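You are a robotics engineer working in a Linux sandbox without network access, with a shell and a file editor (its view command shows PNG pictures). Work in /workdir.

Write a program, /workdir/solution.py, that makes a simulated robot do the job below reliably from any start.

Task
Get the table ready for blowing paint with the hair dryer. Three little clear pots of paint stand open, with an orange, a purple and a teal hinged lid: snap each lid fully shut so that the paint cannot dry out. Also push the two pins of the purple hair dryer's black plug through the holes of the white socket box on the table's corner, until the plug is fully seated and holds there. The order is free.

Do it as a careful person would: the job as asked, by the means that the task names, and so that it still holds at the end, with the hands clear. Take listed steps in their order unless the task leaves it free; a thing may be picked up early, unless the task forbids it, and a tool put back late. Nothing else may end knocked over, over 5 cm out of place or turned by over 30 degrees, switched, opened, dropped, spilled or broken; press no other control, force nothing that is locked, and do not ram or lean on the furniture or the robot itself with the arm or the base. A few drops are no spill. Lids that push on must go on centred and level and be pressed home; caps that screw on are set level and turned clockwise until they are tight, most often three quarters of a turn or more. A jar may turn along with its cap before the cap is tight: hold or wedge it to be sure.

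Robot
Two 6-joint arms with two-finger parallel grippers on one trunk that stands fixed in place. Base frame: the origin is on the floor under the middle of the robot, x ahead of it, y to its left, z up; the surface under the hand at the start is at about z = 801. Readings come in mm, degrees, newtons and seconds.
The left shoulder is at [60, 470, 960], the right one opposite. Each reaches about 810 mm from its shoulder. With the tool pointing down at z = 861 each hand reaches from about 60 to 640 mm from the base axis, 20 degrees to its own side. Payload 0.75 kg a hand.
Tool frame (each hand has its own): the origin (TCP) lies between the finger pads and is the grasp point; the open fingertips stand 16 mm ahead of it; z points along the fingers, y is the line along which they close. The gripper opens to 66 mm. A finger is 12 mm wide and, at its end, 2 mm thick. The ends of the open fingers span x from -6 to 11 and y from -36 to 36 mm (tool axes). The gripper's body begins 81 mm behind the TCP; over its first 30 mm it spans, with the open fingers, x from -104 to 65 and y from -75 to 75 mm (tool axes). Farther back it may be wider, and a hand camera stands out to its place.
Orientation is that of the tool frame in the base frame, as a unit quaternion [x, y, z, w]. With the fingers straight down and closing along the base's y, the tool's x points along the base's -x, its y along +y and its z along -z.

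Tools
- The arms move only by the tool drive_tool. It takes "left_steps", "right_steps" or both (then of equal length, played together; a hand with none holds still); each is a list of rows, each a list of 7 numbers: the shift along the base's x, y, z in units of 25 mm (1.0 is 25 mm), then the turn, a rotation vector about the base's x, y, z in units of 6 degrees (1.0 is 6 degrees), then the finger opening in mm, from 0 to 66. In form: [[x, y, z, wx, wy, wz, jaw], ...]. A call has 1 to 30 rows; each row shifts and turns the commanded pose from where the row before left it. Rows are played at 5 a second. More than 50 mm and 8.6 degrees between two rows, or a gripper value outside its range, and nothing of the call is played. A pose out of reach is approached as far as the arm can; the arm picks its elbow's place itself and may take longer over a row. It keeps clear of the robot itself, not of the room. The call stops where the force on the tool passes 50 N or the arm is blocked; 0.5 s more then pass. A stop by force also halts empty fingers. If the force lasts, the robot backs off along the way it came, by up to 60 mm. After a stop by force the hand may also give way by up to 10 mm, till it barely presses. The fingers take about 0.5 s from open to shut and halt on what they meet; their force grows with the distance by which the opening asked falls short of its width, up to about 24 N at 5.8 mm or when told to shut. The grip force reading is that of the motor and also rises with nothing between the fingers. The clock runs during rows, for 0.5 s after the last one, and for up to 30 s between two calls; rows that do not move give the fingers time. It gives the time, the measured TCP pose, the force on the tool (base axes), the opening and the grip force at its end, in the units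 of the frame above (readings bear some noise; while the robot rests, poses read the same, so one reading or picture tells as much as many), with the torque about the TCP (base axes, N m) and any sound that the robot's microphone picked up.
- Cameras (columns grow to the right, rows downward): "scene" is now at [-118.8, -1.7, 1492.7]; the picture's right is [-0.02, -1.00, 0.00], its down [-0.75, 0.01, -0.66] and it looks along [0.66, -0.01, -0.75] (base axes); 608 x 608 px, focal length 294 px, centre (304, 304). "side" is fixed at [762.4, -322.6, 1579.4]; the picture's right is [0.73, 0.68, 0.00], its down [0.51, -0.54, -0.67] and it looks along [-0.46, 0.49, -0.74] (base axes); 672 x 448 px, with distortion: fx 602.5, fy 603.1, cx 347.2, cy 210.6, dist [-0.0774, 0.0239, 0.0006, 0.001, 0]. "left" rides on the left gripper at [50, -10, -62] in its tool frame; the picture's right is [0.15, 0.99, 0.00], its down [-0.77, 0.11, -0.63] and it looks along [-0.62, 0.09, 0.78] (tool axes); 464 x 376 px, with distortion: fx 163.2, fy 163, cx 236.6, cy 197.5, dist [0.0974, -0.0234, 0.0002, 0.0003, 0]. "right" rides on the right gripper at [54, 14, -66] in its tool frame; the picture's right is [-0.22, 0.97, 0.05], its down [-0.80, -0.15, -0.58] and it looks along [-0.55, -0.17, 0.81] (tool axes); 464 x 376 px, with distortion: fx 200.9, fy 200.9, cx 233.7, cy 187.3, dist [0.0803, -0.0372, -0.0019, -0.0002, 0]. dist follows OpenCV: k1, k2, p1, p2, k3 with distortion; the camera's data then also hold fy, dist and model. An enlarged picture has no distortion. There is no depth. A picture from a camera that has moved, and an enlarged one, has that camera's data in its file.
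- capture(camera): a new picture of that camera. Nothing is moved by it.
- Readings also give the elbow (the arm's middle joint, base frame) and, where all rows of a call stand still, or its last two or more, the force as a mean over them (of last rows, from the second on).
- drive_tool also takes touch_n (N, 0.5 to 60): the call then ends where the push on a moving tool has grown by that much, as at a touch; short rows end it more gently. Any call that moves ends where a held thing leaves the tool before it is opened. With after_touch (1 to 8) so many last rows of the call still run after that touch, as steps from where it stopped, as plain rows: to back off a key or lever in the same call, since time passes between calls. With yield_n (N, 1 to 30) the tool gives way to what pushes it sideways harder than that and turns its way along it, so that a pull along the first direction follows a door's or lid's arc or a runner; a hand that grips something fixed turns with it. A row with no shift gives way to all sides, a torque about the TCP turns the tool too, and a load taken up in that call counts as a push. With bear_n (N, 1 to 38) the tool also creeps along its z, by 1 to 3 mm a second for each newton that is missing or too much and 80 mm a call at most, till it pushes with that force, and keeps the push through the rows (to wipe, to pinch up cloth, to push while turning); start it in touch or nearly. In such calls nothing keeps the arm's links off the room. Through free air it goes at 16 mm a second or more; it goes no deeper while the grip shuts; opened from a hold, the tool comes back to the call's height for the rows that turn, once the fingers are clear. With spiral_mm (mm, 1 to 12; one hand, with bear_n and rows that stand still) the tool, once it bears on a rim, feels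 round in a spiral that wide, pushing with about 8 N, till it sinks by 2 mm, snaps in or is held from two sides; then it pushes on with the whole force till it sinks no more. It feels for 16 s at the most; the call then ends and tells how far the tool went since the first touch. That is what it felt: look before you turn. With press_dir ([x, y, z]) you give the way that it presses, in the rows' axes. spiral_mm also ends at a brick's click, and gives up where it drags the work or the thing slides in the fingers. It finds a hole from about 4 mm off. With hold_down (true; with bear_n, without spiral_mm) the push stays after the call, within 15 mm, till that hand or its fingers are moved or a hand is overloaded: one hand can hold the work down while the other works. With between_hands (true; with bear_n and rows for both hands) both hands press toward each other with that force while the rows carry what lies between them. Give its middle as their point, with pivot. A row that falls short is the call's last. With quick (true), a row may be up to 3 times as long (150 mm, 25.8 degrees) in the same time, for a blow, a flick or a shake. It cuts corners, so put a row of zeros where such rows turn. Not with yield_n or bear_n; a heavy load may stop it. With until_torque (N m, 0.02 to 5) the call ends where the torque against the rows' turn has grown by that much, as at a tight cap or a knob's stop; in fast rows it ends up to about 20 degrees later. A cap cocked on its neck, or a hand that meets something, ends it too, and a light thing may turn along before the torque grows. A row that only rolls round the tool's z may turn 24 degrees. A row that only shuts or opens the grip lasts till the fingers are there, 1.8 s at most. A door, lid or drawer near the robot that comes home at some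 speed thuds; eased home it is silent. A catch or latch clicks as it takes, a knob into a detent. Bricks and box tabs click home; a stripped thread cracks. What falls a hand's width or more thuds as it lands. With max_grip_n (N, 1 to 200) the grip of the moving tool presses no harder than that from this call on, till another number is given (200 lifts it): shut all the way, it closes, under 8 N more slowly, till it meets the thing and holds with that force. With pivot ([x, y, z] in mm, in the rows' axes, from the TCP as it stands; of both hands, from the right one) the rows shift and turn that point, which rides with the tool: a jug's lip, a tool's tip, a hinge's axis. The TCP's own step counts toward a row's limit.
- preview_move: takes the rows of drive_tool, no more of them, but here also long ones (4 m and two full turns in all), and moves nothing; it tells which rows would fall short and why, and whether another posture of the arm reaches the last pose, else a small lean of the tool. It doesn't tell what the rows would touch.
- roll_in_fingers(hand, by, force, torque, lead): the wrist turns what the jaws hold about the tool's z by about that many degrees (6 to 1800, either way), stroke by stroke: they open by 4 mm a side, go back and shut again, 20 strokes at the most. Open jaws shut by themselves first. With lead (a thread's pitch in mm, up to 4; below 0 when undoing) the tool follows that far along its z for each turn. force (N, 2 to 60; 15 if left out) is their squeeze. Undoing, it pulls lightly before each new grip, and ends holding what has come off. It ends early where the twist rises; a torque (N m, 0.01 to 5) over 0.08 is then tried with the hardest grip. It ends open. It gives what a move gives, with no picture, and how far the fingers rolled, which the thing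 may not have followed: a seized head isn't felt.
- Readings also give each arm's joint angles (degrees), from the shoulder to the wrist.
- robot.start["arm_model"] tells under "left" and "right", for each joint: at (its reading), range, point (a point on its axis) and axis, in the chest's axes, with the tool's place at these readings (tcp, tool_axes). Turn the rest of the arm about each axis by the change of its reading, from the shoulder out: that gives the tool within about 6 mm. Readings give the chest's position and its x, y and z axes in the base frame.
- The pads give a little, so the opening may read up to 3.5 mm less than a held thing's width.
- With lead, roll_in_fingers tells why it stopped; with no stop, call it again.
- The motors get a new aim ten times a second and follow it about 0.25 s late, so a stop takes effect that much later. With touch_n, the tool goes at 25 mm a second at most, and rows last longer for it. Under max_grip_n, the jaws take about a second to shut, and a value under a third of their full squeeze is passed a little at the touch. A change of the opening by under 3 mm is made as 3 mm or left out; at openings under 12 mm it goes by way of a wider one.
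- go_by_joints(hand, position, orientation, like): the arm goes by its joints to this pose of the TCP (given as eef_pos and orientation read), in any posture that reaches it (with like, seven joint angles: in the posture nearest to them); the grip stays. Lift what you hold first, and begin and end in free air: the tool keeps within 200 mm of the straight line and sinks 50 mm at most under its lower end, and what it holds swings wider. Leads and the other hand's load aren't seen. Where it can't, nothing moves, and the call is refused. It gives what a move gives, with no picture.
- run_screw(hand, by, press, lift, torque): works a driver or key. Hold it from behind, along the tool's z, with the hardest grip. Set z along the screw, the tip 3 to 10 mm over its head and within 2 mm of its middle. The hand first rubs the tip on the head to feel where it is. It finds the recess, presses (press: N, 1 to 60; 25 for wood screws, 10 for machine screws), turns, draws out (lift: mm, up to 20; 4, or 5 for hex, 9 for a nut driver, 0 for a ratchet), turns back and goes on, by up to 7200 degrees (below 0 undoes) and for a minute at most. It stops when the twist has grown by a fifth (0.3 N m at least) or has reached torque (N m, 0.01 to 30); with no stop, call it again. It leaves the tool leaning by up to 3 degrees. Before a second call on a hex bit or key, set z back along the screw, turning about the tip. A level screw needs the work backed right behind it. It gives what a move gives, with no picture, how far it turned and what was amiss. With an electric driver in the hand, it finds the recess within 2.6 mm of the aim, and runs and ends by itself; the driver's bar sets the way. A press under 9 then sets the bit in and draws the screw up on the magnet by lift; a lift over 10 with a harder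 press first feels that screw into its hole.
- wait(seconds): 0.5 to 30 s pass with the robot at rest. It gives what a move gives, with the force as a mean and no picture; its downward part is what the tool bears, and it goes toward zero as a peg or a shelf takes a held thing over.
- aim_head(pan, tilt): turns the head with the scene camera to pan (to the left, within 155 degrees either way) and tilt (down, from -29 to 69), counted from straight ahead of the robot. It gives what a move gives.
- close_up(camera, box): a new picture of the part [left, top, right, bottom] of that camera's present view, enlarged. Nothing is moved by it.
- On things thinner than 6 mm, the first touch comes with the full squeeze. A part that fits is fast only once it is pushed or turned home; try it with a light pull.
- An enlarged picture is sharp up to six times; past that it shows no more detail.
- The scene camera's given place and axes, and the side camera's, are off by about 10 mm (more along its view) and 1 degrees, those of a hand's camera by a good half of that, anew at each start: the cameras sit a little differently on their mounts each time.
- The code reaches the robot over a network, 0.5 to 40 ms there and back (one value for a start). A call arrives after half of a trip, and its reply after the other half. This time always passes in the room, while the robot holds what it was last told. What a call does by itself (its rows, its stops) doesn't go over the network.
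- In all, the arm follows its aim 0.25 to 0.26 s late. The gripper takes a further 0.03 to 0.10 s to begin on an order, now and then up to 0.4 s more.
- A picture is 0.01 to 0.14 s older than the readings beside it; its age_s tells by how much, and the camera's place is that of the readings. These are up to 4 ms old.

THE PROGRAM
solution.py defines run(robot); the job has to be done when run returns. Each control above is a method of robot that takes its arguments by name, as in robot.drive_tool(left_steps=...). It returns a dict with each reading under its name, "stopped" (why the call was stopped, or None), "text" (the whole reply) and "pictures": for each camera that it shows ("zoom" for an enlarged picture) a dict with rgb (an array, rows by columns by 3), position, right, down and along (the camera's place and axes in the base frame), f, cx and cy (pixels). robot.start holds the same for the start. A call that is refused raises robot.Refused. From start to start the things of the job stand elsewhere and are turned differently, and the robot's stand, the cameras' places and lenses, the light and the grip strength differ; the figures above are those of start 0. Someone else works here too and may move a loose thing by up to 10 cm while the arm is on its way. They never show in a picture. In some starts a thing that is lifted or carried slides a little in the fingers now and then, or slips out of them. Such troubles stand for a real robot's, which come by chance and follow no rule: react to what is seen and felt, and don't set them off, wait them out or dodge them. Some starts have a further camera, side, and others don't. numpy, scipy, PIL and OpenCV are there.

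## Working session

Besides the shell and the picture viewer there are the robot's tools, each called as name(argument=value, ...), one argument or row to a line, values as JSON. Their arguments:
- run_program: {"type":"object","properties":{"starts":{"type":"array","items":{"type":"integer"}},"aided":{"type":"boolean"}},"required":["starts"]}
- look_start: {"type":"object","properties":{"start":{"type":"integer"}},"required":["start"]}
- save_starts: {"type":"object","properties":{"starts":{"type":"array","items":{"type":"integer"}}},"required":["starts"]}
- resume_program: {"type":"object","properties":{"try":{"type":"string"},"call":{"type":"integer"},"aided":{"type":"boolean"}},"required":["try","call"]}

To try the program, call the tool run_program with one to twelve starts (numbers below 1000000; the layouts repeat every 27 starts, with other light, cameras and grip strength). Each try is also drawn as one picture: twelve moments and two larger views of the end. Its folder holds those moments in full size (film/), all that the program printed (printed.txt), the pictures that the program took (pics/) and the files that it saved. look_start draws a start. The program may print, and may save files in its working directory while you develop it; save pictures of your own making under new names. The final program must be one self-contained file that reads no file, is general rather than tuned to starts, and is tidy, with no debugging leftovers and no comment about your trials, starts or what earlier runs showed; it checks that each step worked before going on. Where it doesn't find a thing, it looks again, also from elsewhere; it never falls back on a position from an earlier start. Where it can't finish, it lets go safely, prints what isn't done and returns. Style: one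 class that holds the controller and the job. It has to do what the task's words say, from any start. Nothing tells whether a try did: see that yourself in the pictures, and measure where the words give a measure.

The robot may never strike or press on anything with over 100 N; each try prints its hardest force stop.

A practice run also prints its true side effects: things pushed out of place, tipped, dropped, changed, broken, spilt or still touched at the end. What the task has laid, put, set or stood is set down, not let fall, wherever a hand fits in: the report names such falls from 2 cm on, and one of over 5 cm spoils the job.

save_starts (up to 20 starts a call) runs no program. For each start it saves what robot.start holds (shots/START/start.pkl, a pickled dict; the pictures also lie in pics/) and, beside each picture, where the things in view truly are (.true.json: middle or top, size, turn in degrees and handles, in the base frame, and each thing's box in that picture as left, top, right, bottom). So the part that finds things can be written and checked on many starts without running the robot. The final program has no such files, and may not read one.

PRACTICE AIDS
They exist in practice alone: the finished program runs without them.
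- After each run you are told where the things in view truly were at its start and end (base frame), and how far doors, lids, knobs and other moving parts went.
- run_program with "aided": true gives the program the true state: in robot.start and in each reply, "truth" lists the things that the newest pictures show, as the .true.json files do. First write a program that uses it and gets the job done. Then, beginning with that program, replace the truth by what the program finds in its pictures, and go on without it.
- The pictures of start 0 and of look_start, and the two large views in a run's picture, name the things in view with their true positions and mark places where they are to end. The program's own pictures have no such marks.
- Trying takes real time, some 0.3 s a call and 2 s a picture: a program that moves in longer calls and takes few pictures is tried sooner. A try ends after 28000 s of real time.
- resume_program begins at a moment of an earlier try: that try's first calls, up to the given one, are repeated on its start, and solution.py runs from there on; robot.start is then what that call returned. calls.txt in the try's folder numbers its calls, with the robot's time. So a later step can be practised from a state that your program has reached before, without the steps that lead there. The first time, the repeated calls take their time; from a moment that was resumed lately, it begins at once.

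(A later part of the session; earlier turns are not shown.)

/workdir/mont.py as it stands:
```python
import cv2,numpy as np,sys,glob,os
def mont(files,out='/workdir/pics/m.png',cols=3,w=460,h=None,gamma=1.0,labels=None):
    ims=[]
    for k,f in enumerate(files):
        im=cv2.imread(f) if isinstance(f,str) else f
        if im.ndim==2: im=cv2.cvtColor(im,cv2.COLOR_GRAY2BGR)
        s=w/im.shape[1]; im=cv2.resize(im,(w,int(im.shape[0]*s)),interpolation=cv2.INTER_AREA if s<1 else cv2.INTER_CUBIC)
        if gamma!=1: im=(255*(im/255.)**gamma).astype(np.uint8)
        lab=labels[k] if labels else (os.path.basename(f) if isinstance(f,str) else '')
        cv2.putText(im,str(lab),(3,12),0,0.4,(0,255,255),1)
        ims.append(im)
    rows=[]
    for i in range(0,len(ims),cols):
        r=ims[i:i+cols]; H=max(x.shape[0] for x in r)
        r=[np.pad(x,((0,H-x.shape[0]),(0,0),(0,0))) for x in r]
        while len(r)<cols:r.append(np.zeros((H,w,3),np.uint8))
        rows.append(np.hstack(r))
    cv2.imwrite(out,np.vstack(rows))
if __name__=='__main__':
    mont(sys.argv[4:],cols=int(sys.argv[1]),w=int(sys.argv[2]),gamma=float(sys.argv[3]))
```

```bash
cd /workdir/runs/; tail -n 16 010_start0/dbg.txt; cat 010_start3/dbg.txt; python ../mont.py 5 310 1 010*/v00[59]* 010*/v013* 010*/v02[23]*
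```

```text
  held 0.74 [-0.4 -1.4  0.1] [-2.6 -0.9 -0.2] est [-0.8 -0.2 60.3] [-0.3  0.9  0.4] true [ 0.1  1.  64. ] 0.0 1 F [-1.7 -0.5 -9.4]
  sock 0.89 [7.5 3.8 5.6] [ 0.3  0.4 -1.8] off [-0.  -0.3 -0.7  0.8 -1.2 -0.1]
  held 0.70 [-0.3 -1.4  0.1] [-2.8 -2.3 -0.1] est [ 0.8  0.3 30.1] [ 0.1 -1.6  0. ] true [ 1.1  0.9 33. ] 0.0 2 F [-14.  -11.4  -2. ]
  sock 0.79 [7.7 4.7 7.7] [-0.5  0.6 -1.7] off [ 0.  -0.4 -0.8  0.8 -1.2 -0.4]
  held 0.70 [-0.3 -1.4  0.1] [-2.8 -1.8 -0.1] est [-0.1 -0.2 24.3] [ 0.1  0.8 -0.1] true [ 1.  -0.1 27. ] -1.0 4 F [-14.1 -12.   -2.6]
  sock 0.83 [8.1 4.6 9.1] [ 0.1  0.7 -2.4] off [ 0.  -0.6 -0.9  0.6 -1.1  0.5]
  held 0.73 [-0.3 -1.3  0.2] [-2.6 -1.4 -0.2] est [ 0.6 -1.2 25.3] [-0.1  0.4 -0.3] true [ 1.  -0.1 28. ] -1.0 3 F [-12.8 -10.7  -1.8]
-2 0  held 0.74 [-0.4 -1.4  0.1] [-2.9 -1.1 -0.1] est [ 0.3 -0.7 22.6] [-0.3  0.4 -0.2] true [ 1.  -0.1 25. ] -1.0 2 F [1.6 3.1 5.2]
-5 0  held 0.71 [-0.3 -1.3  0.3] [-2.4  0.1 -0.3] est [ 0.6 -0.3 19.8] [-0.   1.5 -0.1] true [ 2.1  0.8 22. ] 0.0 2 F [4.  2.1 5.4]
-8 0  held 0.72 [-0.1 -1.2  0.8] [-1.4 -2.9 -0.3] est [-0. -1. 17.] [ 0.9 -1.4 -0.7] true [ 0.  0. 19.] -1.0 2 F [-0.7  0.1  4.3]
-12 0  held 0.74 [-0.2 -1.3  0.6] [-2.3 -3.3 -0.1] est [ 0.1 -1.3 14.3] [ 0.1 -1.9 -0. ] true [ 0.9 -1.1 16. ] 0.0 2 F [3.7 1.1 8.1]
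-16 0  held 0.73 [-0.2 -1.2  0.7] [-1.8 -3.  -0.2] est [ 0.2 -1.2 13.3] [ 0.5 -1.6 -0.3] true [ 1.  -0.1 15. ] -1.0 2 F [ 2.6  0.  10.2]
-20 0  held 0.72 [-0.3 -1.3  0.6] [-2.  -1.9 -0.3] est [-0.2 -1.4  8.6] [-0.1 -0.7 -0. ] true [ 0.  0. 10.] 0.0 2 F [-1.4 -3.   5.9]
-20 8  held 0.72 [-0.3 -1.3  0.6] [-1.9 -2.  -0.3] est [-0.3 -1.4  7.3] [ 0.2 -0.6 -0.1] true [0. 0. 9.] 0.0 2 F [-5.9 -7.7 11.1]
-20 16  held 0.72 [-0.2 -1.3  0.7] [-2.4 -2.  -0.2] est [-0.4 -1.5  5.2] [-0.2 -0.5  0.1] true [0. 0. 7.] 0.0 2 F [-5.4 -6.  15.2]
[0. 0. 7.]
  sock 0.80 [12.4 -4.   7.1] [ 0.   0.1 -5.4] off [-0.  -0.2 -0.5 -2.8 -2.1 -0. ]
  sock 0.69 [15.8 -5.8  9.5] [-0.2  0.2 -3. ] off [ 0.  -0.3 -0.8 -3.  -2.3 -2.6]
  plug 0.68 [ 9.9 -7.8  5.8] [-2.6 -0.  -3.6] 0
  plug 0.80 [ 9.5 -4.8  7.8] [-0.7  0.2 -2.4] 0
  plug 0.75 [ 15.  -10.6  11. ] [-0.1 -0.6 -3.1] 0
grip 5.3 33.0
  held 0.24 [ 4.3  0.7 -6.2] [-1.  -0.8  2.3] est [  28.5 -143.6  -37.2] [  -1.4    1.6 -176.6] true [  23.7 -185.5  -14. ] -179.0 5 F [-6.9 -4.8 -3.7]
  held 0.30 [  5.2  -0.5 -16.8] [ 0.8  2.6 -1.1] est [  21.1 -128.    32.9] [   4.3   -1.5 -179.8] true [  18.2 -170.8   67. ] -179.0 5 F [15.1 11.  -3.1]
  held 0.29 [  6.6   3.8 -23.5] [-1.1  3.   0.1] est [ 1.6  5.8 56.5] [-1.9  0.   1.2] true [-7.4 35.  98. ] 2.0 6 F [18.3 14.5  0.2]
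  sock 0.02 [14.1  2.5  3.4] [-2.6 -3.  -4.4] off [-0.1  0.1 -0.7 -2.9 -2.7  2.3]
  held 0.36 [  7.    4.8 -26.6] [-9.9  6.1 -2.4] est [ 2.7 -1.  26.1] [-9.1  2.8 -2.4] true [ 2.6 33.9 68. ] 4.0 8 F [14.9 13.6  0. ]
  sock 0.01 [18.1  2.9 -3.8] [ -2.6  -0.5 -13.3] off [-0.1  0.3 -0.1 -2.9 -3.4  4.2]
  held 0.35 [  6.1   7.3 -21.6] [-18.7   7.   -5.1] est [-1.7 -0.3 29.9] [-8.7  0.8 -3. ] true [-1.8 21.3 68. ] 0.0 10 F [-0.8  0.6  4.5]
  sock 0.01 [ 24.4   1.6 -12.6] [-1.8 -1.8 -5.6] off [-0.1  0.6  1.3 -2.7 -5.2  2.9]
  held 0.36 [  6.4  12.2 -23. ] [-19.8   6.   -4.8] est [ 0.2  6.5 21.4] [-0.7 -0.9  0.2] true [-7.2  7.8 63. ] 10.0 17 F [12.2  7.8 -4.7]
-2 0  held 0.36 [  5.8  15.  -19.6] [-14.1   7.3  -3. ] est [-2.3  6.2 23.6] [4.4 0.1 2.3] true [-8.4  5.9 61. ] 10.0 17 F [22.4 15.9 -0.9]
-5 0  held 0.35 [  6.6  11.8 -23.7] [-17.9   6.1  -4.3] est [-0.4  5.  15.4] [ 0.5 -1.1  1. ] true [-8.3  6.9 57. ] 11.0 17 F [8.2 5.8 4.7]
-8 0  held 0.35 [  7.7   9.6 -30. ] [-17.    6.9  -4. ] est [3.  3.9 9.6] [ 1.2 -0.4  1.3] true [-7.4  5.8 58. ] 10.0 16 F [-20.2 -12.9  -1.7]
-12 0  held 0.38 [  6.9   9.8 -26.2] [-11.    8.2  -3. ] est [-1.5  4.   5.9] [7.1 0.8 2.7] true [-10.4   6.1  51. ] 10.0 16 F [-3.3 -0.9  2. ]
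-16 0  held 0.37 [  6.3  12.9 -22.1] [-18.7   6.9  -4.7] est [-2.3  4.6 10.3] [-0.2 -0.3  0.5] true [-10.4   6.1  50. ] 10.0 17 F [-19.4 -13.8  -2.2]
-20 0  held 0.34 [  5.8  12.9 -19.7] [-13.3   7.8  -3.6] est [-0.2  2.5  9.9] [4.4 0.4 2.1] true [-7.6  3.8 48. ] 10.0 16 F [-1.2 -1.4  3.9]
-20 8  held 0.37 [  6.7  10.5 -23.8] [-10.7   5.3  -2.5] est [-6.9  4.7 -7.6] [ 8.1 -0.5  2.8] true [-14.5   5.5  35. ] 10.0 17 F [0.5 1.6 3.5]
-20 16  held 0.38 [  7.   10.2 -26. ] [-18.2   6.5  -4.5] est [ -9.6   1.6 -12.2] [-0.4  1.8  1.2] true [-17.7   3.9  34. ] 11.0 17 F [-8.4 -6.9 -2.7]
[-75.2 -55.4 -31. ]
```

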